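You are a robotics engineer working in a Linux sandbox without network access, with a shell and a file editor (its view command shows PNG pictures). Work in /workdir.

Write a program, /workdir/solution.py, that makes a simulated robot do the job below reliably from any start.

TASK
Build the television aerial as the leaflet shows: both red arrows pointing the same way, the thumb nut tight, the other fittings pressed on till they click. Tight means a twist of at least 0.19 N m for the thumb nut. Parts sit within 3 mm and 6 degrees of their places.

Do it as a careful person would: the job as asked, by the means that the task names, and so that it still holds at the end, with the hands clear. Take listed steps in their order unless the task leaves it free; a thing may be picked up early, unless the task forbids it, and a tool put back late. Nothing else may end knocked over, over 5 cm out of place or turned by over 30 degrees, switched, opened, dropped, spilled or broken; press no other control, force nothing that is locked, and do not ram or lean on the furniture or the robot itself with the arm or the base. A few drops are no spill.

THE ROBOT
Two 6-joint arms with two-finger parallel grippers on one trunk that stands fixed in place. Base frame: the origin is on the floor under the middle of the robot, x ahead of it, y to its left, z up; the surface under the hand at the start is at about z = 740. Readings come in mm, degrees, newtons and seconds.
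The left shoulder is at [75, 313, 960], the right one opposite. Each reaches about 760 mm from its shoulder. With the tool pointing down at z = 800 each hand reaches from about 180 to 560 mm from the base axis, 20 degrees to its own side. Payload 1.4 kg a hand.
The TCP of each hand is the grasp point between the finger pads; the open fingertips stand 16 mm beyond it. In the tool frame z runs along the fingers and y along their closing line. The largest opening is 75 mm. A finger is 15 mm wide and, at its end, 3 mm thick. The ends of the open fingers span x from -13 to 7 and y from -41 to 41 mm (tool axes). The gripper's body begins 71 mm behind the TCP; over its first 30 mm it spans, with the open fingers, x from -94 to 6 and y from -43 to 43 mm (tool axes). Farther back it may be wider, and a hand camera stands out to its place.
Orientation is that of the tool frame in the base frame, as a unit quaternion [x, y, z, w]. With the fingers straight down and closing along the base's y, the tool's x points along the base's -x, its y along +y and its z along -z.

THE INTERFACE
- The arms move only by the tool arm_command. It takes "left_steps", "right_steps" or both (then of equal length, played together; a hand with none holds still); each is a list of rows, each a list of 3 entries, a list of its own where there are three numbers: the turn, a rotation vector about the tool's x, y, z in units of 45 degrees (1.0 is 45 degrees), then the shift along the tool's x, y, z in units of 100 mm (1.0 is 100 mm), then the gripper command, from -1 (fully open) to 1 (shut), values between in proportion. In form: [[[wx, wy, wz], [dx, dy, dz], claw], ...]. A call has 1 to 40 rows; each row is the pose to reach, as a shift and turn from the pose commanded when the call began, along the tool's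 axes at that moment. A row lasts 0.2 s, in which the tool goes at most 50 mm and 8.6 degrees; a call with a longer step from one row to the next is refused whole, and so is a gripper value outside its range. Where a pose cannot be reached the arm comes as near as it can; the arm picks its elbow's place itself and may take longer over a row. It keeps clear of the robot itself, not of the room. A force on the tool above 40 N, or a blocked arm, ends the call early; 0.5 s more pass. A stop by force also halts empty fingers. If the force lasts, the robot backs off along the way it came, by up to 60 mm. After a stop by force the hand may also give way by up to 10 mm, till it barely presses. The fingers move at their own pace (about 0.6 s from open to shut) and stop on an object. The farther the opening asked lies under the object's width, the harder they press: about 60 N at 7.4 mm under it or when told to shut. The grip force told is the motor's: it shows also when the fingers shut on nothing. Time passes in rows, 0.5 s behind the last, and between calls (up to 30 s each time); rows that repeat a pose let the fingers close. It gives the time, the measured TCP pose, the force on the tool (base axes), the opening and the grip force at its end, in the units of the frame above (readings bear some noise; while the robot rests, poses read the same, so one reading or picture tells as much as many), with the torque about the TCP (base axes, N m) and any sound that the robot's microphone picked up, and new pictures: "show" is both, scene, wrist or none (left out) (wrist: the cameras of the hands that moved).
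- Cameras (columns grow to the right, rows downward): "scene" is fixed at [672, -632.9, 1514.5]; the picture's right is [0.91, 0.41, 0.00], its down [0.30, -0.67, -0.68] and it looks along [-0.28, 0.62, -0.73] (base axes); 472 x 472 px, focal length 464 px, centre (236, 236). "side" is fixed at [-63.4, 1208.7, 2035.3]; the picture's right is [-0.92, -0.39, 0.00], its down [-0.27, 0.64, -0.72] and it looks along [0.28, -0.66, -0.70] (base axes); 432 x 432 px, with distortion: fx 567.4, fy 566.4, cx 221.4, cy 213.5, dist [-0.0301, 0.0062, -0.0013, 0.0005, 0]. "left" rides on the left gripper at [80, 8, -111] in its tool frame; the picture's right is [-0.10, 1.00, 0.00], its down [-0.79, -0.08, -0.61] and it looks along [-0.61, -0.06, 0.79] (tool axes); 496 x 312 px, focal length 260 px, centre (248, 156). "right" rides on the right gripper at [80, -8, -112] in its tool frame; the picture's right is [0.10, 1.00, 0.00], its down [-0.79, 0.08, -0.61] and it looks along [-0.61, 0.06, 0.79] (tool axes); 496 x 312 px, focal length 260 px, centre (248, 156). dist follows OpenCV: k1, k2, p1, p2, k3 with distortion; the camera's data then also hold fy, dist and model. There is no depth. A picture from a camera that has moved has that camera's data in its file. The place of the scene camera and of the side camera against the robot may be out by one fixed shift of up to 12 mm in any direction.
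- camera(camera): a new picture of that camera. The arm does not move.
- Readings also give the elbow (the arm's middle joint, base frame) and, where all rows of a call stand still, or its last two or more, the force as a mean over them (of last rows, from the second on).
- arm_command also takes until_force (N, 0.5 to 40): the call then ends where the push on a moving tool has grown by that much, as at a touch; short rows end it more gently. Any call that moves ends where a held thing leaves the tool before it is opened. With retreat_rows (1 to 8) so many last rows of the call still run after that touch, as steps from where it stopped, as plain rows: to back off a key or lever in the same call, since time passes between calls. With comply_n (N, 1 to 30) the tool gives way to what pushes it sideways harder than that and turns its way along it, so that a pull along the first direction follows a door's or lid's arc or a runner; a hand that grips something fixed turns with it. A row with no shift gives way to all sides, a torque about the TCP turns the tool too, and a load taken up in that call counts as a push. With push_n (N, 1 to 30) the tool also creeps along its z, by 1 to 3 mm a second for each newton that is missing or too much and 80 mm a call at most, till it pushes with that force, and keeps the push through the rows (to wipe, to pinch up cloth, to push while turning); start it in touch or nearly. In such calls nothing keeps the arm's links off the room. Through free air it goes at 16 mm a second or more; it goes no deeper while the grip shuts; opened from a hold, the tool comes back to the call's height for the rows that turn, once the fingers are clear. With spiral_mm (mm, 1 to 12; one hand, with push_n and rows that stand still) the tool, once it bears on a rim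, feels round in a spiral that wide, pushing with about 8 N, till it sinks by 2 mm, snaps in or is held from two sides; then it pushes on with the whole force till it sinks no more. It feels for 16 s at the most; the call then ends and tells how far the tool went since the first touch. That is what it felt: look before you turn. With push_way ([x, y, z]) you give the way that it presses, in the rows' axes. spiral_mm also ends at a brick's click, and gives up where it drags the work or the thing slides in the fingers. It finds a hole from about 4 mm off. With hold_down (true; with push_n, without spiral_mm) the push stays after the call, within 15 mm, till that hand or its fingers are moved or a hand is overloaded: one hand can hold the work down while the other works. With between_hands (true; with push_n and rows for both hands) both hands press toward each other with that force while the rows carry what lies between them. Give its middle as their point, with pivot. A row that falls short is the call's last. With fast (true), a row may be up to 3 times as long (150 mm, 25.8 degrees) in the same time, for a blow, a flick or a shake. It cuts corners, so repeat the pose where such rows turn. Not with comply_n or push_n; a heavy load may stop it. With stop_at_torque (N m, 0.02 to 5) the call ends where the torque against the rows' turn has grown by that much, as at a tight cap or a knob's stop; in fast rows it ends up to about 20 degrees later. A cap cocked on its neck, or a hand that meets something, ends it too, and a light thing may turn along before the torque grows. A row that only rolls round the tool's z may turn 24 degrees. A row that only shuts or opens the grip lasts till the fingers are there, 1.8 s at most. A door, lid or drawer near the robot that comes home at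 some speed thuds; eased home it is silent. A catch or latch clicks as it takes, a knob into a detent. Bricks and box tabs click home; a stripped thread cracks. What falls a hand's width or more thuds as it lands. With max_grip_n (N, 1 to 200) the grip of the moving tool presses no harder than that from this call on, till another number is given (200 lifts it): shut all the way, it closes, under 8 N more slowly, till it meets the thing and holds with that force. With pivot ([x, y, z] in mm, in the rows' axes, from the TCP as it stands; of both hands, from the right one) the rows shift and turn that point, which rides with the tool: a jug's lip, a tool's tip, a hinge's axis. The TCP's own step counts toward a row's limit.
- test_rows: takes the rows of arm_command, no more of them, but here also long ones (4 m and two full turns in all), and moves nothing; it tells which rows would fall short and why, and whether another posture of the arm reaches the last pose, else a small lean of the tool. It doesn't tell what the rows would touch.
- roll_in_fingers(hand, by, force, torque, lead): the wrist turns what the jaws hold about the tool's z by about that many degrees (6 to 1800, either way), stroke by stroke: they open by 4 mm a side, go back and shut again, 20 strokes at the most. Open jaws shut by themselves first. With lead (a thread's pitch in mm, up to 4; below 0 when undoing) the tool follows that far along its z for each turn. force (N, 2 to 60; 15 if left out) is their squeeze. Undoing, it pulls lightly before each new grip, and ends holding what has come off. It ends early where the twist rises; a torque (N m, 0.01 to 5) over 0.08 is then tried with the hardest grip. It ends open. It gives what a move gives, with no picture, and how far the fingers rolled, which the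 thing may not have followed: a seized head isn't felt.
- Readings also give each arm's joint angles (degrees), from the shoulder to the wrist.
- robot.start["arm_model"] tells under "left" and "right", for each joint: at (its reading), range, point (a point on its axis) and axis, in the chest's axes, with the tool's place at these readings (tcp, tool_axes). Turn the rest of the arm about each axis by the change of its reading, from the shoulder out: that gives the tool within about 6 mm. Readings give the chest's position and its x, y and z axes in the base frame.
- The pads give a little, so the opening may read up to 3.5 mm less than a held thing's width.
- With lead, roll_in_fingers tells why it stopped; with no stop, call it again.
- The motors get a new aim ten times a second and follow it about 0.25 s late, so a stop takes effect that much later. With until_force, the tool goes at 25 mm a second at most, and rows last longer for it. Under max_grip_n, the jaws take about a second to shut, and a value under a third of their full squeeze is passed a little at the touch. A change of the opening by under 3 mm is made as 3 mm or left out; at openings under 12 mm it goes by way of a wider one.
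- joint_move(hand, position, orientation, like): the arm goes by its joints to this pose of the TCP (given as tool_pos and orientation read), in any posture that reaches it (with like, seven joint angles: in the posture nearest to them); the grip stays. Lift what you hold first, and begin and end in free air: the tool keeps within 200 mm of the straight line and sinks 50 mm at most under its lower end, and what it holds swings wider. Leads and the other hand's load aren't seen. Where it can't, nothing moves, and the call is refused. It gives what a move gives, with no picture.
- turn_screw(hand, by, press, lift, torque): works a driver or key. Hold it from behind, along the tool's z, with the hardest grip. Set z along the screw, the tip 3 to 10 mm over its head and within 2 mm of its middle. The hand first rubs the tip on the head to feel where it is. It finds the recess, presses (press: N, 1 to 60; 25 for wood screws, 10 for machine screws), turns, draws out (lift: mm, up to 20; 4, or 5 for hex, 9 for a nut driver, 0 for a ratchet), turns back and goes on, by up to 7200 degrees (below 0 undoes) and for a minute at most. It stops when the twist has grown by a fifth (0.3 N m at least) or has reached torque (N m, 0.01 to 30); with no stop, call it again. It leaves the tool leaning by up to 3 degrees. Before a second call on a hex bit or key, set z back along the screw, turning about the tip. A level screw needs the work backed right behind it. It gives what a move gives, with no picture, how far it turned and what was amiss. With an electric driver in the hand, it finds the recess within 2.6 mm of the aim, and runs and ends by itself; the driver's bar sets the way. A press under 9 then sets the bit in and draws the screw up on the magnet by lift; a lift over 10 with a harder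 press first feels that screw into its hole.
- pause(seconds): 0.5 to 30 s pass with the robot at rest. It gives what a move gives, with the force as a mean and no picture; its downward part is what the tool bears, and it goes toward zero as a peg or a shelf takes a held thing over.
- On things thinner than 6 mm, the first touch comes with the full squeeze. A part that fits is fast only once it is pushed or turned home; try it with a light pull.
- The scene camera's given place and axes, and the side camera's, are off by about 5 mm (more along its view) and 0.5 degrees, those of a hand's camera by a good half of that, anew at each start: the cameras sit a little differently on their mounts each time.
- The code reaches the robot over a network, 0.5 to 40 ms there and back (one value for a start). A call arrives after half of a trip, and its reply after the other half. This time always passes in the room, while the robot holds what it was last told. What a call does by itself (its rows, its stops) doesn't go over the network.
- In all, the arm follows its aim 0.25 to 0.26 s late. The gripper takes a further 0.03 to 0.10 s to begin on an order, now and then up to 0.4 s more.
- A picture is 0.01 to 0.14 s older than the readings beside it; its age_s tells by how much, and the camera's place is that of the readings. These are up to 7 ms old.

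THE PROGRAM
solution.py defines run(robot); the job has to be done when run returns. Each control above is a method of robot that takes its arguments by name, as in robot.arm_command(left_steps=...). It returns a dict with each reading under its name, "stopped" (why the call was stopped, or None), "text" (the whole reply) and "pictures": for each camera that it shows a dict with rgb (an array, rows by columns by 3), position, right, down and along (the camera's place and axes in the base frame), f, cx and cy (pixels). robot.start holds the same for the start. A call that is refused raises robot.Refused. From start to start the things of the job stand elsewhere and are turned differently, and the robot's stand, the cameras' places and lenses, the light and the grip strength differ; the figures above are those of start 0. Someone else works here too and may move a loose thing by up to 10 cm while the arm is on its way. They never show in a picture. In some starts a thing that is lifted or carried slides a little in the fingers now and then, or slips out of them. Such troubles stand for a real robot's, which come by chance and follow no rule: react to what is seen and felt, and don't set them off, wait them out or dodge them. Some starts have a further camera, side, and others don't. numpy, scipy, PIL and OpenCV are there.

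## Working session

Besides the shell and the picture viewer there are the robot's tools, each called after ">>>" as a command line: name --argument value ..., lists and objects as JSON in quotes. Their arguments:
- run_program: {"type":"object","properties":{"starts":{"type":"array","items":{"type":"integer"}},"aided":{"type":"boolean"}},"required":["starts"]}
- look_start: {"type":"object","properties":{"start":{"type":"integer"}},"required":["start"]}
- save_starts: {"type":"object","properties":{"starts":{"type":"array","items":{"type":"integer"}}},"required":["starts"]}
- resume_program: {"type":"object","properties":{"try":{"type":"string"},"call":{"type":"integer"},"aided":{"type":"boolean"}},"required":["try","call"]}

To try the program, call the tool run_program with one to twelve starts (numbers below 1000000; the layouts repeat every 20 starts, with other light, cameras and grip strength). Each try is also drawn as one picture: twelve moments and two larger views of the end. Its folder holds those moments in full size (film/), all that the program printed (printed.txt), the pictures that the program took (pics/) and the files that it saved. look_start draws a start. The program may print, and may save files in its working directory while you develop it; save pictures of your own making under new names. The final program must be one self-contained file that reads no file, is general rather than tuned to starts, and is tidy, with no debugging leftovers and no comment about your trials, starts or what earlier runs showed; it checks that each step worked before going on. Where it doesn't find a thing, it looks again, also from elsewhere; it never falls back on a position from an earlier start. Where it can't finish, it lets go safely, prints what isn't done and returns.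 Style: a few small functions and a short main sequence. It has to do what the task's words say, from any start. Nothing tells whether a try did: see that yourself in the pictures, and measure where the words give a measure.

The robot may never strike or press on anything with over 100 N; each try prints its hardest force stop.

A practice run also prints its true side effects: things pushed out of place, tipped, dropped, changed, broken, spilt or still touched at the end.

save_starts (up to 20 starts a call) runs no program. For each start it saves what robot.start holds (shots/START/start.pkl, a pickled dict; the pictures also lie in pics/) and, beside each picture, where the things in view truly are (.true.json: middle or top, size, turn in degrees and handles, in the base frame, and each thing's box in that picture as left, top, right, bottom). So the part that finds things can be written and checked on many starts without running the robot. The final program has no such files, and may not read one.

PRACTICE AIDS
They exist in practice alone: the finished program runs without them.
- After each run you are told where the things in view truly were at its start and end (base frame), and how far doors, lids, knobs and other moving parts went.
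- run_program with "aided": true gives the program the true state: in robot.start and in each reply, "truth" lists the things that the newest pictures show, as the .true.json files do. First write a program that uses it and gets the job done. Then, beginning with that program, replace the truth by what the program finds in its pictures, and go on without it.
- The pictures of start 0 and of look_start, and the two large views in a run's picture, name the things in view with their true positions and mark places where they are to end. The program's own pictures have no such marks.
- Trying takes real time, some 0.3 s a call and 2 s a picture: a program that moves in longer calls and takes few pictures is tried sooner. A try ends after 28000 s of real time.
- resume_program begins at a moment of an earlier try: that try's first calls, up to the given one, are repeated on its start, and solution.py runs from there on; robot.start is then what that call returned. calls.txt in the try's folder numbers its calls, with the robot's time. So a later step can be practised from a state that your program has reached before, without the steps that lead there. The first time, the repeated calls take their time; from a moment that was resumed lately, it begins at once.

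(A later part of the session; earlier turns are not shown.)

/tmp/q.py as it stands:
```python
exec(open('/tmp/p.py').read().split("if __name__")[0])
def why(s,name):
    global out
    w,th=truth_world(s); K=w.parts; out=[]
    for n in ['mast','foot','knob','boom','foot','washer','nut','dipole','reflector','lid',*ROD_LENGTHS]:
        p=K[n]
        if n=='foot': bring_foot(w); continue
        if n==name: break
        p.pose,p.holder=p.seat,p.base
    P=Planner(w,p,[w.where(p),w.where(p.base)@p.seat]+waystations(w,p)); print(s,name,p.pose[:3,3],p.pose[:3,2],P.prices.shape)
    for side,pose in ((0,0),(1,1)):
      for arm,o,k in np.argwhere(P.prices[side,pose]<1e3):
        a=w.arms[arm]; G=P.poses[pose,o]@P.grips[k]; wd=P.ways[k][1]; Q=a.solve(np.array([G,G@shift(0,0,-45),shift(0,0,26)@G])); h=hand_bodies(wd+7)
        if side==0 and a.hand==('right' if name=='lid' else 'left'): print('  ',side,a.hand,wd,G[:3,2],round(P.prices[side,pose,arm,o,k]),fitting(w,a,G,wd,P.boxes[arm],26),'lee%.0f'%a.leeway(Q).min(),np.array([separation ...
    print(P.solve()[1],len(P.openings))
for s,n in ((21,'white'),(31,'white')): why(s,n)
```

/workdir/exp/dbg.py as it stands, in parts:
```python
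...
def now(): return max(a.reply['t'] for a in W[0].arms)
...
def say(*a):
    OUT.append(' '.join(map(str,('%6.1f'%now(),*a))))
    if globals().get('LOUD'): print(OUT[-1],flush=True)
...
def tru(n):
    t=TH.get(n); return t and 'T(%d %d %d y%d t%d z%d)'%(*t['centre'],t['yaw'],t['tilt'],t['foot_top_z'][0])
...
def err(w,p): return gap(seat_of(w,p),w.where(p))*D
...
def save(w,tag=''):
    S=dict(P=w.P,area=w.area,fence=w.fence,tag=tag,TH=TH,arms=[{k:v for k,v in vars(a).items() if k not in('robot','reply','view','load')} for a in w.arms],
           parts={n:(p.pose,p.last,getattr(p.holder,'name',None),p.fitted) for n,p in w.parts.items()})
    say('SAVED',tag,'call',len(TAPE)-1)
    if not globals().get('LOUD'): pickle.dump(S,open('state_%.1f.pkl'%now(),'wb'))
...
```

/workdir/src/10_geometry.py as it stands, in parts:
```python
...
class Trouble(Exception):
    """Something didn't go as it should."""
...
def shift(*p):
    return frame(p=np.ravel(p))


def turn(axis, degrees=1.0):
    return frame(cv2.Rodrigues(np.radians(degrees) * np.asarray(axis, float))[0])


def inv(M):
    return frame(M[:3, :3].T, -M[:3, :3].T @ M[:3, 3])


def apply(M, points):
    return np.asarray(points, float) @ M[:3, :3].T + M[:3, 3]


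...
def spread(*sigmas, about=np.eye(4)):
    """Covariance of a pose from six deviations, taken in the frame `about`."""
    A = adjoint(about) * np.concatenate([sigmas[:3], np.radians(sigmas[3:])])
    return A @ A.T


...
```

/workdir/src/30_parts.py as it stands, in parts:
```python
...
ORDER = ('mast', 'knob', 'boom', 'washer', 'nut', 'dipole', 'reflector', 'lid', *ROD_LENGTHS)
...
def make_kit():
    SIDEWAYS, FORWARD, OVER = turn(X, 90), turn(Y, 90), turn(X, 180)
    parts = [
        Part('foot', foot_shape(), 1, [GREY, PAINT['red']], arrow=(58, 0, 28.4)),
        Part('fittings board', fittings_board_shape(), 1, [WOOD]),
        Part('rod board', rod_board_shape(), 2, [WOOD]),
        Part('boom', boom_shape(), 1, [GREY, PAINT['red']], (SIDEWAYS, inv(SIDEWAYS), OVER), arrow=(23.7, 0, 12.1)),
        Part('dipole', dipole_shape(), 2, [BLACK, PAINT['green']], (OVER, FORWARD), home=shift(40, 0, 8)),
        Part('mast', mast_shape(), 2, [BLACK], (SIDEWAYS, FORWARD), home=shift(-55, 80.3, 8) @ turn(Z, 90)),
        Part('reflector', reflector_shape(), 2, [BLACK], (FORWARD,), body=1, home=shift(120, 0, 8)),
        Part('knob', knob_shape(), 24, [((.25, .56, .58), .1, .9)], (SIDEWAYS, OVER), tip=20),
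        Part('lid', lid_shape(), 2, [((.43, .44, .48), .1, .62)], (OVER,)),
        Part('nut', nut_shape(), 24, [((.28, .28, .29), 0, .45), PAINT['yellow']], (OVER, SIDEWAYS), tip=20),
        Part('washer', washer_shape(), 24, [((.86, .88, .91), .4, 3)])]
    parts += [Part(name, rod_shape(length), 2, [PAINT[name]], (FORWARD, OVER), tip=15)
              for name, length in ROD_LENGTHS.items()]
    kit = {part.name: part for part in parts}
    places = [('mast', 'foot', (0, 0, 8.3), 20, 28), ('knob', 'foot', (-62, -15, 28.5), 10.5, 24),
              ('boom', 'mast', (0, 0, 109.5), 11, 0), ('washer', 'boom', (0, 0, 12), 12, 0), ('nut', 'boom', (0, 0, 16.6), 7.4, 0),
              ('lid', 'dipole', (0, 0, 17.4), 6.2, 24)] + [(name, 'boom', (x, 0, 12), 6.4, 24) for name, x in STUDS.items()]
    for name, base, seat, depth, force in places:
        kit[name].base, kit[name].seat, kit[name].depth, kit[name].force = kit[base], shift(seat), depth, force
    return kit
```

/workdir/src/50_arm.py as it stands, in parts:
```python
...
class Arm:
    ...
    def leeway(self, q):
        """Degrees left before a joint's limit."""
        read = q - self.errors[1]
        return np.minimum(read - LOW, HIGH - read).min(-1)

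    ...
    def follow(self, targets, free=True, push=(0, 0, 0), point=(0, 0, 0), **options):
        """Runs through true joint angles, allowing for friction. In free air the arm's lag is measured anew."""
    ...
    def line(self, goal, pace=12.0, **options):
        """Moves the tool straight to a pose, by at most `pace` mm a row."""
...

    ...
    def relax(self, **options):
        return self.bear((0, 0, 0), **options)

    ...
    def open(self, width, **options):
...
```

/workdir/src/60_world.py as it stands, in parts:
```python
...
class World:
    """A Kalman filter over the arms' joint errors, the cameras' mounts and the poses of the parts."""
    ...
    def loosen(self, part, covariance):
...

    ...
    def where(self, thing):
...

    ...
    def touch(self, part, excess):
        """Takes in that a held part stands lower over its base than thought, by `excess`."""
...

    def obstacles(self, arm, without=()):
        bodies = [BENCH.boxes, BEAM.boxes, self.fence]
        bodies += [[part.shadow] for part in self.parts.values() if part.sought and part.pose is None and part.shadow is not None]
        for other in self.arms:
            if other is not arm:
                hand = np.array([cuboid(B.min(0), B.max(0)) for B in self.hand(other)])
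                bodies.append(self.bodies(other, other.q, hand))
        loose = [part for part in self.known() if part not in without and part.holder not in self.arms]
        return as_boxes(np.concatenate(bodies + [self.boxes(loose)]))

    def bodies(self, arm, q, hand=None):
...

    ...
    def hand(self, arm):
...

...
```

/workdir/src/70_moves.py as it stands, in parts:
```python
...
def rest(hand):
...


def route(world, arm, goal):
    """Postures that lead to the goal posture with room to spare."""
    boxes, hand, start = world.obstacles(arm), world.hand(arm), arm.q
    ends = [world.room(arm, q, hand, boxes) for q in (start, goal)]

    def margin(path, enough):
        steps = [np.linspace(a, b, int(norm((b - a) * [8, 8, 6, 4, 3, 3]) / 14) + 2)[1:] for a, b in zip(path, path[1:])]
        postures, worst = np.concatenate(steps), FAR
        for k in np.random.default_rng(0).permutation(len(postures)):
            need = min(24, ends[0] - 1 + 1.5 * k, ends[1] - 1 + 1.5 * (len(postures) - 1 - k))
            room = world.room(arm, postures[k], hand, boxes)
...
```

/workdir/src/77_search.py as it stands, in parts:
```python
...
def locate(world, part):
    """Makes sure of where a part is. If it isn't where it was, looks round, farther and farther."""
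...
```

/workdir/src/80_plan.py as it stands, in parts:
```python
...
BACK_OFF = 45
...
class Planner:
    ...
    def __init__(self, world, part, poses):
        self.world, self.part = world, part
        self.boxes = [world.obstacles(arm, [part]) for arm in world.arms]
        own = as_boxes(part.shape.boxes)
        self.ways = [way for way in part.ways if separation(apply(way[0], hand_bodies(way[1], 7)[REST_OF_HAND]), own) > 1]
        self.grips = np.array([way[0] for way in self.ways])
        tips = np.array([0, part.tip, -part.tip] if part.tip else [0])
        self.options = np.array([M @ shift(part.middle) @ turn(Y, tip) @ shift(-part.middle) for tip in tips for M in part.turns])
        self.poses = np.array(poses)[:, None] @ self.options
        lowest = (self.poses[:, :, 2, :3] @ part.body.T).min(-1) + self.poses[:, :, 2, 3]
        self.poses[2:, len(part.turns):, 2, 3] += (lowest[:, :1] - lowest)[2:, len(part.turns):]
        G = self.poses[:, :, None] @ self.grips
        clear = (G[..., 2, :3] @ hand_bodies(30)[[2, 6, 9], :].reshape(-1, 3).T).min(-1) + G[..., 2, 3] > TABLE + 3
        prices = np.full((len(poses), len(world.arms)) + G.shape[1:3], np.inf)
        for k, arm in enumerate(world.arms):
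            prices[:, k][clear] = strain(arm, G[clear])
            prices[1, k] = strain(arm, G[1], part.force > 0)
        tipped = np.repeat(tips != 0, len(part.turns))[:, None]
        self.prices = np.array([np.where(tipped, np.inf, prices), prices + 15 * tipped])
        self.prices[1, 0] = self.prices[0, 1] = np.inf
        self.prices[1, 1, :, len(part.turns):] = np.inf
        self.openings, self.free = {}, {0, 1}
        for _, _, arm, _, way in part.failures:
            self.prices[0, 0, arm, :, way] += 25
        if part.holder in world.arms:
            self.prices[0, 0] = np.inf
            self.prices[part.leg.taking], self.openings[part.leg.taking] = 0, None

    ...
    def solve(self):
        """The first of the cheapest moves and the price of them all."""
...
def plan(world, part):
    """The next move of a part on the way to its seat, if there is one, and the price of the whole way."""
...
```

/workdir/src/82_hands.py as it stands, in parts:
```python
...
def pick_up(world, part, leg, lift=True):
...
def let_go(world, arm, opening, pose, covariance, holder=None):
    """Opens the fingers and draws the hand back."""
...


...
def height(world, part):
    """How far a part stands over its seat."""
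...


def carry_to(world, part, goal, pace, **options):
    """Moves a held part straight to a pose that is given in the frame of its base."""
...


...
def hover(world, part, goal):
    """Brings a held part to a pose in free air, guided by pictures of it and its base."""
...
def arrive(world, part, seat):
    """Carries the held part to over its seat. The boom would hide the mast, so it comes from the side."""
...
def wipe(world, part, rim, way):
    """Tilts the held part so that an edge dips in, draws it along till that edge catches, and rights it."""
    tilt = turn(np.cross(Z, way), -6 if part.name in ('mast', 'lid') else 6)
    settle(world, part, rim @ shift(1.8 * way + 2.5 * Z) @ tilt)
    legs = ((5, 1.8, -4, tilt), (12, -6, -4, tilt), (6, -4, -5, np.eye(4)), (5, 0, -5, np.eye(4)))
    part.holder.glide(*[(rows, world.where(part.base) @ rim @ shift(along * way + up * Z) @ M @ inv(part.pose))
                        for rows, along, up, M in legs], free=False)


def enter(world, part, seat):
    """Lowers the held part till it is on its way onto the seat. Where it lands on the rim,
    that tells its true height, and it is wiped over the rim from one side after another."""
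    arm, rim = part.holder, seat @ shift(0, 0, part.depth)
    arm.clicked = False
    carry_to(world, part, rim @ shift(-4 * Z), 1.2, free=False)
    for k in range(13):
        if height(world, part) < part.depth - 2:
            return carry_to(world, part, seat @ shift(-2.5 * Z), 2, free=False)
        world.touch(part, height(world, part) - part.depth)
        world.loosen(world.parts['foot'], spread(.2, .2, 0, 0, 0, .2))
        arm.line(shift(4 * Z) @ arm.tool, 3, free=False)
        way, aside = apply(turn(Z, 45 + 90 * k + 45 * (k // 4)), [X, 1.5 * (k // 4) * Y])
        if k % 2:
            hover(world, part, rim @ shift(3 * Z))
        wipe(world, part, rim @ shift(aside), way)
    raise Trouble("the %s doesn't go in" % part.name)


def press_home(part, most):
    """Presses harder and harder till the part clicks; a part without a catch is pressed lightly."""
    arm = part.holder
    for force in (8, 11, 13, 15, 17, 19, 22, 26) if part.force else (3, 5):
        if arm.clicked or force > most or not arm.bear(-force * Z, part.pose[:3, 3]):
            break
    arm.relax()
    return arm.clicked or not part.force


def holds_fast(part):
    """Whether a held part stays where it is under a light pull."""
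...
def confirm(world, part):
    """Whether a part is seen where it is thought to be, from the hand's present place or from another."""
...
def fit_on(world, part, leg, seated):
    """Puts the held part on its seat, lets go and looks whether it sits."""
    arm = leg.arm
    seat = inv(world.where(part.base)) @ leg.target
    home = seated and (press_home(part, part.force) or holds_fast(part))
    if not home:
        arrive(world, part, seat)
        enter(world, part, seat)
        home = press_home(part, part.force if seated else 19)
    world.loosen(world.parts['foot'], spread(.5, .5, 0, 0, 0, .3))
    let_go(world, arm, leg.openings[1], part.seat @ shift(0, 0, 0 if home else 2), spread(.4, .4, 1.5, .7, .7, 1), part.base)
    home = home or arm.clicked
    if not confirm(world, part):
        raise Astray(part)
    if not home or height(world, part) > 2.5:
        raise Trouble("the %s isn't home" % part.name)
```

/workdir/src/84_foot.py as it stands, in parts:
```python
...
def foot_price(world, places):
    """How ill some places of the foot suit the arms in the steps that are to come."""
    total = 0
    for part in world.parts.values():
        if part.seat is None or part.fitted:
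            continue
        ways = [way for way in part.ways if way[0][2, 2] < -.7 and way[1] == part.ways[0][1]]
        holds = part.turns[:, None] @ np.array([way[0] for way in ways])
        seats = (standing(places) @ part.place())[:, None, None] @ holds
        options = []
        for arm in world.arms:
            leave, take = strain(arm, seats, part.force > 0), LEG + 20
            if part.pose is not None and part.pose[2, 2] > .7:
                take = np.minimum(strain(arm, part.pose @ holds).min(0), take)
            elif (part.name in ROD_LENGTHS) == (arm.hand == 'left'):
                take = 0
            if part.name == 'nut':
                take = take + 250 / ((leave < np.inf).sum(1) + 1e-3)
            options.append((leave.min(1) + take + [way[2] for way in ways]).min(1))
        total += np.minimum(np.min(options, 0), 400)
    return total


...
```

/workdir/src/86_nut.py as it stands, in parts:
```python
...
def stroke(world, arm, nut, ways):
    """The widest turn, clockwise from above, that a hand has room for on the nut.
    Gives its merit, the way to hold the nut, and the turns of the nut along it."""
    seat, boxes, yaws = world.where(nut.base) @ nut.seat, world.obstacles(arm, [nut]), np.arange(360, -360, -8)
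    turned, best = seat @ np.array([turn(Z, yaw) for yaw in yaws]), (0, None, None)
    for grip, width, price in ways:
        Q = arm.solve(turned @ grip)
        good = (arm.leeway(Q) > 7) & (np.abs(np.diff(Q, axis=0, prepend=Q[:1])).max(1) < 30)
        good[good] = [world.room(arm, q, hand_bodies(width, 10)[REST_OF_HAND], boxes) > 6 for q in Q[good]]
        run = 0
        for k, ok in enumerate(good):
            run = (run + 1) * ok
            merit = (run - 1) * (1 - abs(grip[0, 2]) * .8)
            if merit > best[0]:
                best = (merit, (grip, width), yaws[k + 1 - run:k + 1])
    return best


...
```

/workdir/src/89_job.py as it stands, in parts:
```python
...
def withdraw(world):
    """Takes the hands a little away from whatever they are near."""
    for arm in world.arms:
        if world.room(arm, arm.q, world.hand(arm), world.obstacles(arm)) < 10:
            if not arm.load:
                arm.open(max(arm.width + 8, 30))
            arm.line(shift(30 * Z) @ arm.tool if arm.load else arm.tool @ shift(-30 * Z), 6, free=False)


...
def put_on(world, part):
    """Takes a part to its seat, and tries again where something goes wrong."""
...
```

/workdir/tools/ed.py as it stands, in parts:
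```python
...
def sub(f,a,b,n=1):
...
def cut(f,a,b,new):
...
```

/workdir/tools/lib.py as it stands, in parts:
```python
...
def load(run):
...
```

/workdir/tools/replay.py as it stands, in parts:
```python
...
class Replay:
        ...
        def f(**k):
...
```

```bash
cd /workdir && cat src/75_find.py src/77_search.py; cat rp tools/q.py; ls runs/033_start23 | head -30
```

```text
# ---------------------------------------------------------------- finding things

CELL = 4.0
FOUND = .52


def grid(low, high):
    return np.stack(np.meshgrid(*(np.arange(a, b, CELL) for a, b in zip(low[:2], high[:2])), [0], indexing='ij'), -1)[:, :, 0]


def overhead(views, images, points):
    """The pictures, or maps made of them, read off at a grid of points."""
    total = weight = 0
    for view, image in zip(views, images):
        Q = apply(inv(view.camera), points)
        uv = view.pixels(Q).astype('f4')
        w = (cv2.remap(view.free, uv, None, cv2.INTER_NEAREST) * (300 / norm(Q)) ** 3)[..., None]
        total, weight = total + w * cv2.remap(image, uv, None, cv2.INTER_LINEAR).reshape(*uv.shape[:2], -1), weight + w
    return (total / (weight + .03)).astype('f4')


def footprint(half, yaw):
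    """A filter that weighs the inside of a turned rectangle against a band round it."""
    band = 8 + .4 * min(min(half), 30)
    span = np.arange(-np.ceil((norm(half) + band + 4) / CELL), np.ceil((norm(half) + band + 4) / CELL) + 1) * CELL
    points = np.stack(np.meshgrid(span, span, indexing='ij'), -1) @ turn(Z, yaw)[:2, :2]
    beyond = (np.abs(points) - half).max(-1)
    inside, outside = np.clip(-beyond / CELL, 0, 1), (beyond > 4) & (beyond < 4 + band)
    return inside / inside.sum() - .8 * outside / outside.sum()


def yaws_of(part, rest, fine):
    """The turns about the upright that make a resting part look different, in steps of `fine` mm at its ends."""
    upright = abs(rest[2, 2]) > .9
    period = 360 / len(part.turns) if upright else 360
    count = period / np.degrees(fine / norm(apply(rest, part.shape.boxes)[..., :2]).max())
    return np.linspace(0, period, 1 if period < 20 else int(np.clip(count, period / 20, period / 3)), endpoint=False)


def patches(world, part, views, area, rests):
    """Places in an area where the pictures have a part's colour and size, the likeliest first.
    Gives each with the resting poses that suit it."""
    size = norm(part.body - part.middle)[0]
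    points = grid(area[0] - size - 20, area[1] + size + 20)
    points[..., 2] = world.ground(points)
    for view in views:
        view.free = world.recall(view).uncovered()
    colours = [likeness(cv2.GaussianBlur(view.image, (0, 0), .8) / view.arm.white, part.colours) for view in views]
    pale = part.colours[0][2] > 1.5
    busy = overhead(views, [view.corners() for view in views], points + 6 * Z)[..., 0] if pale else None
    poses, scores = [], []
    for rest in rests:
        corners = apply(rest, part.body)
        low, high = corners.min(0), corners.max(0)
        levels = np.linspace(low[2], high[2], 2 * int((high - low)[2] / 30) + 3)[1::2]
        solid = np.min([overhead(views, colours, points + z * Z) for z in levels], 0)[..., 0]
        for yaw in yaws_of(part, rest, 14):
            score = cv2.filter2D(solid, -1, footprint(high[:2], yaw), borderType=cv2.BORDER_CONSTANT)
            poses.append((rest, yaw))
            scores.append((score + .12 * solid) * busy if pale else score)
    scores = np.array(scores) * ((points[..., :2] > area[0]) & (points[..., :2] < area[1])).all(-1)
    best = scores.max(0)
    peaks = np.argwhere((best == cv2.dilate(best, np.ones((9, 9)))) & (best > .3 * best.max()))
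    for i, j in sorted(peaks, key=lambda k: -best[tuple(k)])[:8 if size < 60 else 2]:
        near = scores[:, max(i - 1, 0):i + 2, max(j - 1, 0):j + 2].max((1, 2))
        yield points[i, j], [pose for pose, score in zip(poses, near) if score > .85 * best[i, j] or size < 60]


def seeing(views, part, pose):
    """The views that show a part in some pose, the best first."""
    def merit(view):
        return len(view.outline(part.shape, inv(view.camera) @ pose)[0])
    merits = [merit(view) for view in views]
    return [views[k] for k in np.argsort(merits)[::-1] if merits[k] > max(12, .5 * max(merits))]


def laid(world, part, view, C, rest):
    """A pose that was seen by a camera, moved along the line of sight till the part rests."""
    pose = view.camera @ C
    middle, eye = apply(pose, part.middle), view.camera[:3, 3]
    height = world.ground(middle) + apply(rest, part.middle)[2]
    middle = eye + (middle - eye) * (height - eye[2]) / (middle[2] - eye[2])
    return shift(*middle[:2], world.ground(middle)) @ turn(Z, yaw_of(pose @ inv(rest))) @ rest


def guesses(world, part, view, place, poses):
    """The resting poses near a place whose outlines match a picture best."""
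    back, radius = inv(view.camera), 14 * view.f / norm(place - view.camera[:3, 3])
    reach = norm(part.shape.boxes - part.middle).max()

    def tried(rest, yaw):
        return (*view.slide(part.shape, back @ shift(place) @ turn(Z, yaw) @ rest, radius), rest, yaw)

    found = []
    for rest in part.rests:
        coarse = sorted((tried(r, yaw) for r, yaw in poses if r is rest), key=lambda t: -t[0])
        for first in [t for k, t in enumerate(coarse[:4]) if all(abs((t[3] - u[3] + 180) % 360 - 180) > 45 for u in coarse[:k])]:
            steps = np.degrees(np.array([-7, -3.5, 3.5, 7]) / reach) * (len(coarse) > 1 or reach > 60)
            found.append(max([first] + [tried(rest, first[3] + step) for step in steps if step], key=lambda t: t[0]))
    return [(score, laid(world, part, view, C, rest)) for score, C, rest, _ in found]


def doubt(part, pose, level, height, tilt, yaw):
    """The covariance of a part's pose from deviations of its middle and of its turn, in the room's axes."""
    return spread(level, level, height, tilt, tilt, yaw, about=shift(part.middle) @ frame(pose[:3, :3].T))


def hue_match(world, part, views):
    """How far the pictures have the part's colour where it is thought to be, and red where its arrow is."""
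    inner = part.middle + .5 * (part.body - part.middle)
    shares = []
    for points, colours in ((inner, part.colours), ([part.arrow] if part.arrow else [], [PAINT['red']])):
        seen = []
        for view in views if len(points) else ():
            C = inv(world.refresh(view).camera) @ world.where(part)
            ok = view.in_sight(part.shape if points is not inner else Shape(), C, np.array(points), part.shape)
            seen += list(likeness(view.colours(view.pixels(apply(C, points))[None])[0] / view.arm.white, colours)[ok])
        shares.append(min(1, np.mean(seen) / .4) if seen else .7 if len(points) else 1)
    return .6 + .4 * min(shares)


class Fit:
    """A part fitted to pictures from a first pose, with the state of the world that follows from it."""

    def __init__(self, world, part, views, pose, sigmas):
        before = world.snapshot()
        world.put(part, pose, doubt(part, pose, *sigmas))
        quality, n = np.array([world.track(view, part, .4) for view in views]).T
        self.quality = quality @ n / (n.sum() + 1e-6) * hue_match(world, part, views)
        self.merit = (self.quality - .35) * n.sum() ** .4 * (1 + .05 * pose[2, 2] - .01 * sigmas[2])
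        self.views, self.sigmas, self.pose, self.after = views, sigmas, part.pose, world.snapshot()
        world.go_back(before)


def leaning(part, pose):
    """Poses like a flat one in which a part is propped up on one side."""
    middle = apply(pose, part.middle)
    level = [axis for axis in pose[:3, :3].T if abs(axis[2]) < .5]
    for axis, angle in itertools.product(level, (-22, 22)):
        M = turn(axis, angle) @ shift(-middle) @ pose
        lowest = apply(M, part.shape.boxes)[..., 2].min()
        if -lowest < middle[2] - apply(pose, part.body)[:, 2].min() + 8:
            yield shift(middle + 1.5 * Z) @ M


def flat(part, pose):
    """Whether a pose is within a few degrees of one in which a part rests."""
    return np.abs((pose @ part.turns)[:, 2, :3]).max() > .986


def twins(part, pose):
    """Poses in which a part looks much the same, but for its arrow or its hole."""
    axes = [Z] if part.arrow else [Y] if part.tip or part.name == 'lid' else []
    return [pose @ shift(part.middle) @ turn(axis, 180) @ shift(-part.middle) for axis in axes]


def find(world, part, views, area, rests=None, level=4, first=(), least=FOUND):
    """Searches an area, given by two corners, for a part in some pictures, trying the poses `first` too.
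    Books the best fit and gives it, if it is good."""
    def ranked(more):
        return sorted(fits + more, key=lambda fit: -fit.merit * (fit.quality > least))

    world.forget(part)
    found, fits = [], []
    for place, poses in patches(world, part, views, np.array(area), rests or part.rests):
        for view in seeing(views, part, shift(place) @ turn(Z, poses[0][1]) @ poses[0][0])[:1]:
            found += guesses(world, part, view, place, poses)
    found.sort(key=lambda f: -f[0])
    for pose in [*first] + [pose for score, pose in found[:8] if score > .55 * found[0][0]]:
        shown = views if len(views) < 4 else seeing(views, part, pose)[:3]
        if shown:
            fits = ranked([Fit(world, part, shown, pose, (level, .25, .3, 3))])
    if not fits:
        return None
    if part.tip and fits[0].quality < .85:
        propped = [Fit(world, part, fit.views, pose, (level, 3, 10, 6)) for fit in fits[:3] for pose in leaning(part, fit.pose)]
        fits = ranked([fit for fit in propped if not flat(part, fit.pose)])
    best = fits[0]
    fits = ranked([Fit(world, part, best.views, pose, best.sigmas) for pose in twins(part, best.pose)])
    best = fits[0]
    rivals = [fit.merit for fit in fits if min(apart(best.pose @ M, fit.pose)[1] for M in part.turns) > 45]
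    best.lead = best.merit / max(rivals + [.01])
    if best.quality < least:
        return None
    world.go_back(best.after)
    return best


# ---------------------------------------------------------------- looking round

SURVEY = ((250, 450, -18), (250, 280, -18), (255, 100, -18), (390, 100, 0), (410, 280, 0), (410, 450, 0))
BOARDS = {'fittings board': -1, 'rod board': 1}


def extent(world, parts, margin=0):
    corners = world.boxes(parts).reshape(-1, 3)[:, :2]
    return np.array([corners.min(0) - margin, corners.max(0) + margin])


def overview(world):
    """Pictures of the whole table from above."""
    views = []
    for arm in world.arms:
        world.find_mount(world.picture(arm))
    for arm in world.arms:
        for x, y, pitch in SURVEY:
            travel(world, arm, pointing((x, y * SIDE[arm.hand], 950), 0, pitch), show=True)
            views.append(world.picture(arm))
            world.find_mount(views[-1])
        arm.white = np.median([view.white() for view in views if view.arm is arm], 0)
    return views


def find_boards(world, views):
    """Finds the two boards, which also tell how the arms are out of true."""
    for name, side in BOARDS.items():
        board, own = world.parts[name], [view for view in views if SIDE[view.arm.hand] == side]
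        area = np.sort([(250, 100 * side), (650, 560 * side)], 0)
        if not any(find(world, board, some, area, level=15) for some in [own] + [[view] for view in own]):
            raise Trouble('the %s was not found' % name)
        for view in own:
            world.track(view, board)


def mark_out(world):
    """Notes the part of the table that is sure to be there, and fences off the leaflet behind it."""
    right, left = (extent(world, [world.parts[name]]) for name in BOARDS)
    world.area = extent(world, [world.parts[name] for name in BOARDS])
    far = world.area[1, 0]
    world.fence = np.array([cuboid((far + back, right[1, 1] - 35, TABLE), (1100, left[0, 1] + 30, TABLE + top))
                            for back, top in ((35, 45), (55, 100), (80, 170), (110, 400))]
                           + [cuboid((far + 170, -900, TABLE), (1100, 900, 1100))])


def survey(world):
    """Gets a first idea of where everything is."""
    views = overview(world)
    find_boards(world, views)
    mark_out(world)
    fittings, rods, foot = (world.parts[name] for name in (*BOARDS, 'foot'))
    if not find(world, foot, views, ((200, -250), (700, 300)), level=20):
        locate(world, foot)
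    for view in views:
        for part in (fittings, rods, foot):
            world.track(view, part)
    for part in world.parts.values():
        if part.seat is not None:
            area = (extent(world, [fittings, rods], 30) if part.name == 'boom' else
                    extent(world, [rods], 100) if part.name in ROD_LENGTHS else extent(world, [fittings], 60))
            part.last = np.r_[area.mean(0), BOARD]
            find(world, part, views, area, None if part.tip else part.rests[:1], least=.45,
                 first=[] if part.home is None else [fittings.pose @ part.home])
    for name in ('reflector', 'mast', 'dipole', 'boom'):
        if world.parts[name].pose is None:
            locate(world, world.parts[name])


def examine(world, part):
    """Looks closely at a part where it is thought to be, from several sides if it isn't plain how it lies."""
    place, size = world.middle(part), norm(part.body - part.middle)[0]
    views, ways, pose, fit = [], [], part.pose, None
    while len(views) < 3:
        lying = part.tip and abs(pose[2, 2]) < .9
        view = look_at(world, place, 160 + .8 * size, ways, [views[0].arm] if views else None,
                       pose[:3, 2] * bool(lying), 25)
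        if view is None:
            break
        views.append(view)
        fit = find(world, part, views, (place[:2] - 25, place[:2] + 25), first=[pose], least=.48)
        if fit:
            pose = fit.pose
            if fit.quality > .6 and fit.lead > 1.1 and (len(views) > 1 or pose[2, 2] > .995):
                break
        elif len(views) > 1:
            break
    if not fit:
        world.forget(part)
    return bool(fit)


def locate(world, part):
    """Makes sure of where a part is. If it isn't where it was, looks round, farther and farther."""
    part.sought = True
    if part.pose is not None and examine(world, part):
        return
    last = np.array([430, 0, TABLE]) if part.last is None else part.last
    spots = np.array([last[:2] + (i * 130, j * 130) for i in range(-4, 5) for j in range(-9, 10)])
    spots = spots[(spots[:, 0] > 150) & (spots[:, 0] < 720) & (np.abs(spots[:, 1]) < 640)]
    ways = []
    for spot in sorted([last[:2], *spots], key=lambda spot: norm(spot - last[:2])):
        view = look_at(world, np.r_[spot, BOARD], 270, ways if norm(spot - last[:2]) < 1 else [], room=38)
        if view and find(world, part, [view], (spot - 135, spot + 135), least=.45) and examine(world, part):
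            return
    raise Trouble('the %s was not found' % part.name)
#!/bin/bash
# rp pattern starts... : replays
p=$1; shift; export OMP_NUM_THREADS=1 OPENBLAS_NUM_THREADS=1
printf '%s\n' "$@" | xargs -P2 -I{} sh -c "python /workdir/tools/replay.py \$(echo {} | tr @ ' ') > /tmp/rp_{}.txt 2>&1"
for s in "$@"; do echo "== $s"; grep "$p\|END\|Error\|Trouble" /tmp/rp_$s.txt | grep -v '^  File\|^    [a-z~]' | sed 's/  */ /g; s/\[ /[/g' | cut -c1-${W:-150}; done
exec(open('/workdir/tools/p.py').read().split("if __name__")[0])
def why(s,name,side,hand):
    global out
    w,th=truth_world(s); K=w.parts; out=[]
    for n in ['mast','foot','knob','boom','washer','nut','dipole','reflector','lid',*ROD_LENGTHS]:
        p=K[n]
        if n=='foot': K['foot'].pose=standing(np.array(FOOT,float)); continue
        if n==name: break
        p.pose,p.holder,p.fitted=p.seat,p.base,True
    P=Planner(w,p,[w.where(p),w.where(p.base)@p.seat]+waystations(w,p)); print(s,name,p.pose[:3,3],'y%d'%yaw_of(p.pose),p.pose[:3,2],'foot',K['foot'].pose[:2,3],round(yaw_of(K['foot'].pose)),P.prices.shape)
    pose=side; n=0
    for arm,o,k in sorted(np.argwhere(P.prices[side,pose]<1e3),key=lambda i:P.prices[side,pose][tuple(i)]):
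        a=w.arms[arm]; G=P.poses[pose,o]@P.grips[k]; wd=P.ways[k][1]; Q=a.solve(np.array([G,G@shift(0,0,-45),shift(0,0,26)@G])); h=hand_bodies(wd,7)
        if a.hand[0] in hand and n<7: n+=1; print('  ',side,a.hand[0],wd,G[:3,2].round(1),round(P.prices[side,pose,arm,o,k]),np.round(fitting(w,a,G,wd,P.boxes[arm],26)[0]),'lee%.0f'%a.leeway(Q).min(),np.array([separation(B[None],P.boxes[arm]) for B in w.bodies(a,Q[0],h)]).round().astype(int))
    print(P.solve()[1],len(P.openings))
for arg in sys.argv[1:]:
    s,n,side,hand,*FOOT=arg.split(':'); why(int(s),n,int(side),hand)
calls.txt
film
film.png
log.pkl
log.txt
pics
printed.txt
solution.py
state_866.7.pkl
tape.pkl
```

```bash
cd /workdir && cat tools/replay.py tools/p.py; cat > tools/st.py <<'E'
# st.py: state(file) -> world, without robot
import sys,glob,pickle
exec(''.join(open(f).read() for f in sorted(glob.glob('/workdir/src/[1-8]*.py'))))
np.set_printoptions(precision=2,suppress=True,linewidth=200)
class Fake:
    start=pickle.load(open('/workdir/shots/0/start.pkl','rb'))
def state(f):
    w=World(Fake); S=pickle.load(open(f,'rb')); w.P,w.area,w.fence=S['P'],S['area'],S['fence']
    for a,d in zip(w.arms,S['arms']): vars(a).update(d)
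    for n,(pose,last,h,*f) in S['parts'].items(): p=w.parts[n]; p.pose,p.last,p.holder,p.fitted=pose,last,h and w.parts[h],f[0] if f else bool(h)
    return w
E
cat > /tmp/a.py <<'E'
exec(open('/workdir/tools/st.py').read())
w=state('/workdir/runs/033_start23/state_866.7.pkl'); n=w.parts['nut']; n.pose,n.holder=n.seat,n.base
for a in w.arms:
    for way in n.ways[:6]:
        m,g,y=stroke(w,a,n,[way]); print(a.hand,round(m,1),round(way[0][0,2],2),y if y is None else (y[0],y[-1]))
E
python /tmp/a.py
```

```text
"""replay.py RUNDIR [time-of-state] : runs solution.py against the recorded replies"""
import sys,pickle,cv2,glob,numpy as np
def rdir(r): return sorted(glob.glob('/workdir/runs/*_start%s'%r if '_' not in r else '/workdir/runs/'+r))[-1]
class End(BaseException): pass
class Replay:
    class Refused(Exception): pass
    def __init__(s,run,t=None):
        s.tape=pickle.load(open(rdir(run)+'/tape.pkl','rb')); s.k=0
        if t: s.k=[k for k,e in enumerate(s.tape) if abs(e[2].get('t',-1)-t)<.051][-1]
        s.start=s.get()
    def get(s):
        r=dict(s.tape[s.k][2]); s.k+=1; r['pictures']={n:{**p,'rgb':cv2.imdecode(p['rgb'],1)} for n,p in r['pictures'].items()}; return r
    def __getattr__(s,name):
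        def f(**k):
            if s.k>=len(s.tape) or s.tape[s.k][0]!=name or {x for x in k if 'steps' in x}!={x for x in s.tape[s.k][1] if 'steps' in x}: raise End(name)
            return s.get()
        return f
if __name__=='__main__':
    G={'LOUD':True}; exec(compile(open('/workdir/solution.py').read(),'/workdir/solution.py','exec'),G)
    try: G['run'](Replay(sys.argv[1],float(sys.argv[2]) if sys.argv[2:] else None))
    except End as e: print('END of tape',e)
exec(open('/workdir/tools/lib.py').read())
import sys,time
def truth_world(s):
    th=all_truth(records(s)); w=World(Fake(0,s)); K=w.parts
    for a in w.arms: a.read=rest(a.hand); a.errors*=0
    for n,t in th.items():
        M=truth_pose(n,t)
        if t['tilt']:
            M=turn(Z,t['yaw'])@turn(Y,t['tilt'])@shift(-K[n].middle); M=shift(t['centre'])@M
            M[2,3]+=max(0,740-apply(M,K[n].body)[:,2].min())
        w.put(K[n],M,np.eye(6))
    w.put(K['fittings board'],shift(*th['mast']['centre'][:2],740)@turn(Z,th['reflector']['yaw'])@shift(55,-80.3,0),np.eye(6))
    up=[n for n in ROD_LENGTHS if n in th and not th[n]['tilt']]; slot=dict(blue=-126,yellow=-84,red=-42,purple=0,green=42,orange=84,white=126)
    n=up[0]; w.put(K['rod board'],shift(*th[n]['centre'][:2],740)@turn(Z,np.median([th[k]['yaw'] for k in up]))@shift(-slot[n],0,0),np.eye(6))
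    mark_out(w); return w,th
def slide_foot(world,path,arm,grip,width,opening):
    world.parts['foot'].pose=standing(path[-1]); out.append('%s%d(%d,%d,%d)'%(arm.hand[0].upper(),np.degrees(np.arccos(-grip[2,2])),*path[-1]))
if __name__=='__main__':
  for s in map(int,sys.argv[1:]):
    w,th=truth_world(s); K=w.parts; out=[]; t0=time.time()
    for n in ['mast','foot','knob','boom','washer','nut','dipole','reflector','lid',*ROD_LENGTHS]:
        p=K[n]
        if n=='foot': bring_foot(w); continue
        if p.pose is None: continue
        txt=''
        for k in range(5):
            leg=plan(w,p)[0]
            if not leg: txt+='FAIL'; break
            sl=lambda M:np.degrees(np.arccos(-(M@leg.grip)[2,2]))
            txt+='%s%d>%d%s'%(leg.arm.hand[0].upper(),sl(p.pose),sl(leg.target),'y' if leg.width==20 else '')
            if leg.settled is None: break
            p.pose=leg.settled; txt+='(%d,%d)'%tuple(p.pose[:2,3])
        p.pose,p.holder,p.fitted=p.seat,p.base,True; out.append(n[:3]+':'+txt)
    print(s%20,'%ds'%(time.time()-t0),*out,flush=True)
left 0 -0.17 None
left 0 0.0 None
left 0 0.17 None
left 0 0.34 None
left 0 0.5 None
left 0 -0.17 None
right 3.4 -0.17 (np.int64(56), np.int64(24))
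right 6.0 0.0 (np.int64(232), np.int64(184))
right 23.2 0.17 (np.int64(48), np.int64(-168))
right 16.7 0.34 (np.int64(32), np.int64(-152))
right 13.2 0.5 (np.int64(24), np.int64(-152))
right 0 -0.17 None
```

```bash
cd /workdir && cat > /tmp/e.py <<'E'
exec(open('/workdir/tools/ed.py').read())
sub('60','''    def obstacles(self, arm, without=()):
''','''    def obstacles(self, arm, without=(), now=False):
        """What an arm has to keep clear of, with the other arm at rest or where it is now."""
''')
sub('60','self.bodies(other, other.q, hand)','self.bodies(other, other.q if now else rest(other.hand), hand)')
sub('70','boxes, hand, start = world.obstacles(arm), world.hand(arm), arm.q','boxes, hand, start = world.obstacles(arm, now=True), world.hand(arm), arm.q')
sub('89','world.hand(arm), world.obstacles(arm))','world.hand(arm), world.obstacles(arm, now=True))')
sub('30',"('washer', 'boom', (0, 0, 12), 12, 0)","('washer', 'boom', (0, 0, 12), 11.3, 0)")
cut('82','def enter(','def press_home','''def enter(world, part, seat, most):
    """Lowers the held part onto its seat and presses it home. Where it lands on the rim,
    that tells its true height, and it is wiped over the rim from one side after another."""
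    arm, rim = part.holder, seat @ shift(0, 0, part.depth)
    arm.clicked = False
    carry_to(world, part, rim @ shift(-6 * Z), 1.2, free=False)
    for k in range(13):
        if height(world, part) < part.depth - 2:
            carry_to(world, part, seat @ shift(-2.5 * Z), 2, free=False)
            if press_home(part, most) or height(world, part) < 2 + part.depth / 4:
                return
        if height(world, part) > part.depth - 3:
            world.touch(part, height(world, part) - part.depth)
        world.loosen(world.parts['foot'], spread(.2, .2, 0, 0, 0, .2))
        arm.line(shift((part.depth + 4 - height(world, part)) * Z) @ arm.tool, 3, free=False)
        way, aside = apply(turn(Z, 45 + 90 * k + 45 * (k // 4)), [X, 1.5 * (k // 4) * Y])
        if k % 2:
            hover(world, part, rim @ shift(3 * Z))
        wipe(world, part, rim @ shift(aside), way)
    raise Trouble("the %s doesn't go in" % part.name)


''')
sub('82','(5, 0, -5, np.eye(4)))','(5, 0, -6.5, np.eye(4)))')
sub('82','    return arm.clicked or not part.force\n','    return arm.clicked\n')
sub('82','''        enter(world, part, seat)
        home = press_home(part, part.force if seated else 19)
''','''        enter(world, part, seat, part.force if seated else 19)
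        home = arm.clicked or not part.force
''')
sub('82','home = seated and (press_home(part, part.force) or holds_fast(part))','home = seated and part.force and (press_home(part, part.force) or holds_fast(part))')
sub('86','''        Q = arm.solve(turned @ grip)
        good = (arm.leeway(Q) > 7) &''','''        Q, over = arm.solve(turned @ grip), arm.solve(shift(nut.depth * Z) @ turned @ grip @ shift(-20 * Z))
        good = (arm.leeway(Q) > 6) & (arm.leeway(over) > 4) &''')
E
python /tmp/e.py; cat tools/ed.py; python /tmp/a.py
```

```text
import glob as _G
def _file(f,a):
    fs=[f] if f.endswith('.py') else _G.glob('/workdir/src/%s*.py'%f)+sorted(_G.glob('/workdir/src/*.py'))
    for g in fs:
        if a in open(g).read(): return g
    print('NOT FOUND',f,repr(a[:70]))
def sub(f,a,b,n=1):
    f=_file(f,a)
    if f: s=open(f).read(); open(f,'w').write(s.replace(a,b,n))
def cut(f,a,b,new):
    f=_file(f,a)
    if f:
        s=open(f).read(); i=s.index(a); j=s.find(b,i+1) if b else len(s)
        if j<0: print('END NOT FOUND',f,b)
        else: open(f,'w').write(s[:i]+new+s[j:])
left 8.6 -0.17 (np.int64(168), np.int64(88))
left 29.0 0.0 (np.int64(320), np.int64(88))
left 23.2 0.17 (np.int64(312), np.int64(96))
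left 19.6 0.34 (np.int64(312), np.int64(96))
left 15.0 0.5 (np.int64(304), np.int64(104))
left 0 -0.17 None
right 2.6 -0.17 (np.int64(208), np.int64(184))
right 3.0 0.0 (np.int64(208), np.int64(184))
right 20.7 0.17 (np.int64(32), np.int64(-160))
right 16.0 0.34 (np.int64(24), np.int64(-152))
right 12.0 0.5 (np.int64(16), np.int64(-144))
right 0 -0.17 None
```

```bash
cd /workdir && cat > /tmp/e.py <<'E'
exec(open('/workdir/tools/ed.py').read())
sub('86','shift(-20 * Z))','shift(-BACK_OFF * Z))')
E
python /tmp/e.py; python /tmp/a.py; cat > exp/x2.py <<'E'
LAST='washer'
def after(w):
    nut=p=w.parts['nut']
    locate(w,p); leg=p.leg=plan(w,p)[0]; pick_up(w,p,leg); arm=leg.arm
    yaws=stroke(w,arm,nut,[(leg.grip,leg.width,0)])[2]; say(yaws)
    seat=nut.seat@turn(Z,yaws[0]); arrive(w,nut,seat)
    for k,r in enumerate((3.5,3,2.5,2,1.5,1,.5,0)):
        o=shift(apply(turn(Z,135*k),r*X))
        hover(w,nut,o@seat@shift(0,0,nut.depth+3))
        carry_to(w,nut,o@seat@shift(0,0,nut.depth-6),1.2,free=False); say('TRIAL',r,err(w,p),tru('nut'))
        axis=w.where(nut.base)@o@nut.seat@shift((nut.depth-6)*Z)
        arm.follow(arm.solve(np.array([axis@turn(Z,y)@inv(nut.pose) for y in [*yaws[:5],yaws[:5][-1]]])),free=False)
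        say('  turned',err(w,p),arm.torque)
        arm.relax()
        if holds_fast(nut): break
    let_go(w,arm,leg.openings[1],nut.seat@shift(0,0,nut.depth-1.2),spread(.4,.4,1,.7,.7,1),nut.base); confirm(w,nut); save(w,'washer')
    put_on(w,nut); save(w,'nut')
    for n in ORDER[5:]: put_on(w,w.parts[n]); save(w,n)
E
./mk dbg r1 x2
```

```text
left 6.0 -0.17 (np.int64(320), np.int64(264))
left 29.0 0.0 (np.int64(320), np.int64(88))
left 23.2 0.17 (np.int64(312), np.int64(96))
left 18.9 0.34 (np.int64(304), np.int64(96))
left 13.8 0.5 (np.int64(296), np.int64(112))
left 0 -0.17 None
right 1.7 -0.17 (np.int64(56), np.int64(40))
right 0 0.0 None
right 13.8 0.17 (np.int64(360), np.int64(232))
right 13.8 0.34 (np.int64(16), np.int64(-136))
right 11.4 0.5 (np.int64(16), np.int64(-136))
right 0 -0.17 None
```

```bash
cd /workdir && cat > /tmp/e.py <<'E'
exec(open('/workdir/tools/ed.py').read())
sub('80','''        tipped = np.repeat''','''        if part.name == 'nut':
            prices[1] += 500 / ((prices[1] < np.inf).sum(1, keepdims=True) + 1e-3)
        tipped = np.repeat''')
E
python /tmp/e.py; ./mk dbg r1 x2
```

```text
(no output)
```

>>> resume_program --try "033_start23" --call 160 --aided true

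```text
start 23: the program ran to its end; ended at 473 s after 33 calls; force stops 0; side effects: ae boom is still touched; picture: runs/034_start23/film.png
truly, at the start (base frame, mm): aerial foot middle [379.0, -1.0, 759.0], turned 125.0 degrees; aerial boom middle [214.0, -3.0, 749.0], turned -93.0 degrees; thick washer middle [220.0, -278.0, 750.0], turned 90.0 degrees; aerial mast middle [280.0, -248.0, 815.0], turned -90.0 degrees; gain knob middle [324.0, -226.0, 756.0], turned 103.0 degrees; thumb nut middle [220.0, -338.0, 755.0], turned 90.0 degrees; reflector grid middle [455.0, -328.0, 797.0], turned 0.0 degrees; loop dipole middle [375.0, -328.0, 760.0], turned 0.0 degrees; dipole lid middle [314.0, -319.0, 754.0], turned 106.0 degrees; director rod middle [297.0, 343.0, 760.0], turned -6.0 degrees; director rod middle [422.0, 330.0, 760.0], turned -6.0 degrees; director rod middle [257.0, 300.0, 755.0], turned 170.0 degrees; director rod middle [380.0, 334.0, 760.0], turned -6.0 degrees; director rod middle [213.0, 352.0, 760.0], turned -6.0 degrees; director rod middle [338.0, 338.0, 760.0], turned -6.0 degrees; director rod middle [464.0, 325.0, 760.0], turned -6.0 degrees
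truly, at the end (base frame, mm): aerial foot middle [346.0, 51.0, 759.0], turned 115.0 degrees; aerial boom middle [344.0, 54.0, 868.0], turned 121.0 degrees; thick washer middle [220.0, -278.0, 750.0], turned 90.0 degrees; aerial mast middle [346.0, 51.0, 815.0], turned 115.0 degrees; gain knob middle [386.0, 1.0, 776.0], turned 84.0 degrees; thumb nut middle [220.0, -338.0, 755.0], turned 90.0 degrees; reflector grid middle [455.0, -328.0, 797.0], turned 0.0 degrees; loop dipole middle [375.0, -328.0, 760.0], turned 0.0 degrees; dipole lid middle [314.0, -319.0, 754.0], turned 106.0 degrees; director rod middle [297.0, 343.0, 760.0], turned -6.0 degrees; director rod middle [422.0, 330.0, 760.0], turned -6.0 degrees; director rod middle [257.0, 300.0, 755.0], turned 170.0 degrees; director rod middle [380.0, 334.0, 760.0], turned -6.0 degrees; director rod middle [213.0, 352.0, 760.0], turned -6.0 degrees; director rod middle [338.0, 338.0, 760.0], turned -6.0 degrees; director rod middle [464.0, 325.0, 760.0], turned -6.0 degrees
Trouble('the right arm was stopped on its way')
```

```bash
cd /workdir && grep -n "866\.\|867\." runs/033_start23/calls.txt | cut -c1-150; head -3 runs/033_start23/calls.txt | cut -c1-200; tail -2 runs/033_start23/calls.txt | cut -c1-200
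```

```text
418:418 866.7 s arm_command
1 0.5 s camera
2 3.9 s arm_command
3 6.8 s arm_command
460 955.1 s arm_command
461 956.5 s arm_command
```

>>> resume_program --try "033_start23" --call 418 --aided true

```text
start 23: the simulator could not run this start; take another
```

```bash
cd /workdir; ls -d runs/03*; ls runs/035* 2>/dev/null; cat runs/035*/printed.txt 2>/dev/null | tail
```

```text
runs/030_start20
runs/030_start21
runs/030_start23
runs/031_start20
runs/031_start23
runs/032_start23
runs/033_start23
runs/034_start23
runs/035_start23
pics
printed.txt
solution.py
state_1447.8.pkl
state_1492.1.pkl
state_1530.8.pkl
state_1571.7.pkl
state_1629.2.pkl
state_1674.5.pkl
state_931.1.pkl
trying again: the yellow doesn't go in
trying again: the yellow doesn't go in
trying again: the yellow doesn't go in
```

```bash
cd /workdir && ls -la --time-style=full-iso runs/035_start23 | cut -c24-; ls runs/035_start23/pics | wc -l; ls -la --time-style=full-iso runs/035_start23/pics | awk '{print $6,$7,$9}' | grep png | awk 'NR%12==1' | cut -c1-60; ls -lat --time-style=full-iso runs/035_start23/pics | head -8 | cut -c24-; ps aux --sort=-%cpu | head -5 | cut -c1-200; free -m
```

```text
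nt   4096 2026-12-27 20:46:50.841126606 +0000 .
nt   4096 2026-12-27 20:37:17.109152372 +0000 ..
nt  53248 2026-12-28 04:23:57.611894900 +0000 .link
nt  12288 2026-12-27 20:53:43.892910376 +0000 pics
nt    117 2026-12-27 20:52:04.441112522 +0000 printed.txt
nt 112481 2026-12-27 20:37:17.113152371 +0000 solution.py
nt 252194 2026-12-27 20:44:54.761131819 +0000 state_1447.8.pkl
nt 252174 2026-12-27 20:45:18.133122679 +0000 state_1492.1.pkl
nt 252175 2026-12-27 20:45:37.685649581 +0000 state_1530.8.pkl
nt 252176 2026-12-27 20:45:55.630431810 +0000 state_1571.7.pkl
nt 252347 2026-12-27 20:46:27.784050532 +0000 state_1629.2.pkl
nt 252348 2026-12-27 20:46:50.845571399 +0000 state_1674.5.pkl
nt 252194 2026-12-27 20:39:39.558935836 +0000 state_931.1.pkl
226
1970-01-01 00:00:00.000000000 1008_right.png
1970-01-01 00:00:00.000000000 1038_left.png
1970-01-01 00:00:00.000000000 1064_left.png
1970-01-01 00:00:00.000000000 1100_left.png
1970-01-01 00:00:00.000000000 1208_left.png
1970-01-01 00:00:00.000000000 1327_left.png
1970-01-01 00:00:00.000000000 469_right.png
1970-01-01 00:00:00.000000000 503_left.png
1970-01-01 00:00:00.000000000 874_left.png
1970-01-01 00:00:00.000000000 988_right.png

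t  12288 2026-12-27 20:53:43.892910376 +0000 .
t   4096 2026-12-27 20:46:50.841126606 +0000 ..
t    196 1970-01-01 00:00:00.000000000 +0000 1008_right.json
t 222485 1970-01-01 00:00:00.000000000 +0000 1008_right.png
t    194 1970-01-01 00:00:00.000000000 +0000 1009_right.json
t 198851 1970-01-01 00:00:00.000000000 +0000 1009_right.png
t    198 1970-01-01 00:00:00.000000000 +0000 1010_right.json
USER       PID %CPU %MEM    VSZ   RSS TTY      STAT START   TIME COMMAND
root        51 54.7  0.0      0     0 ?        S    Dec27 361:06 [kswapd0]
root      5925  3.6  0.0      0     0 ?        I<   03:06   2:52 [kworker/1:2H-kblockd]
root         1  0.3  0.3  66208 13560 ?        S<Ll Dec27   2:23 /process_api --firecracker-init --addr 0.0.0.0:2024 --max-ws-buffer-size 32768 --block-local-connections --log-vsock-port 5002 --contro
               total        used        free      shared  buff/cache   available
Mem:            3984         301        3733          13         148        3683
Swap:              0           0           0
```

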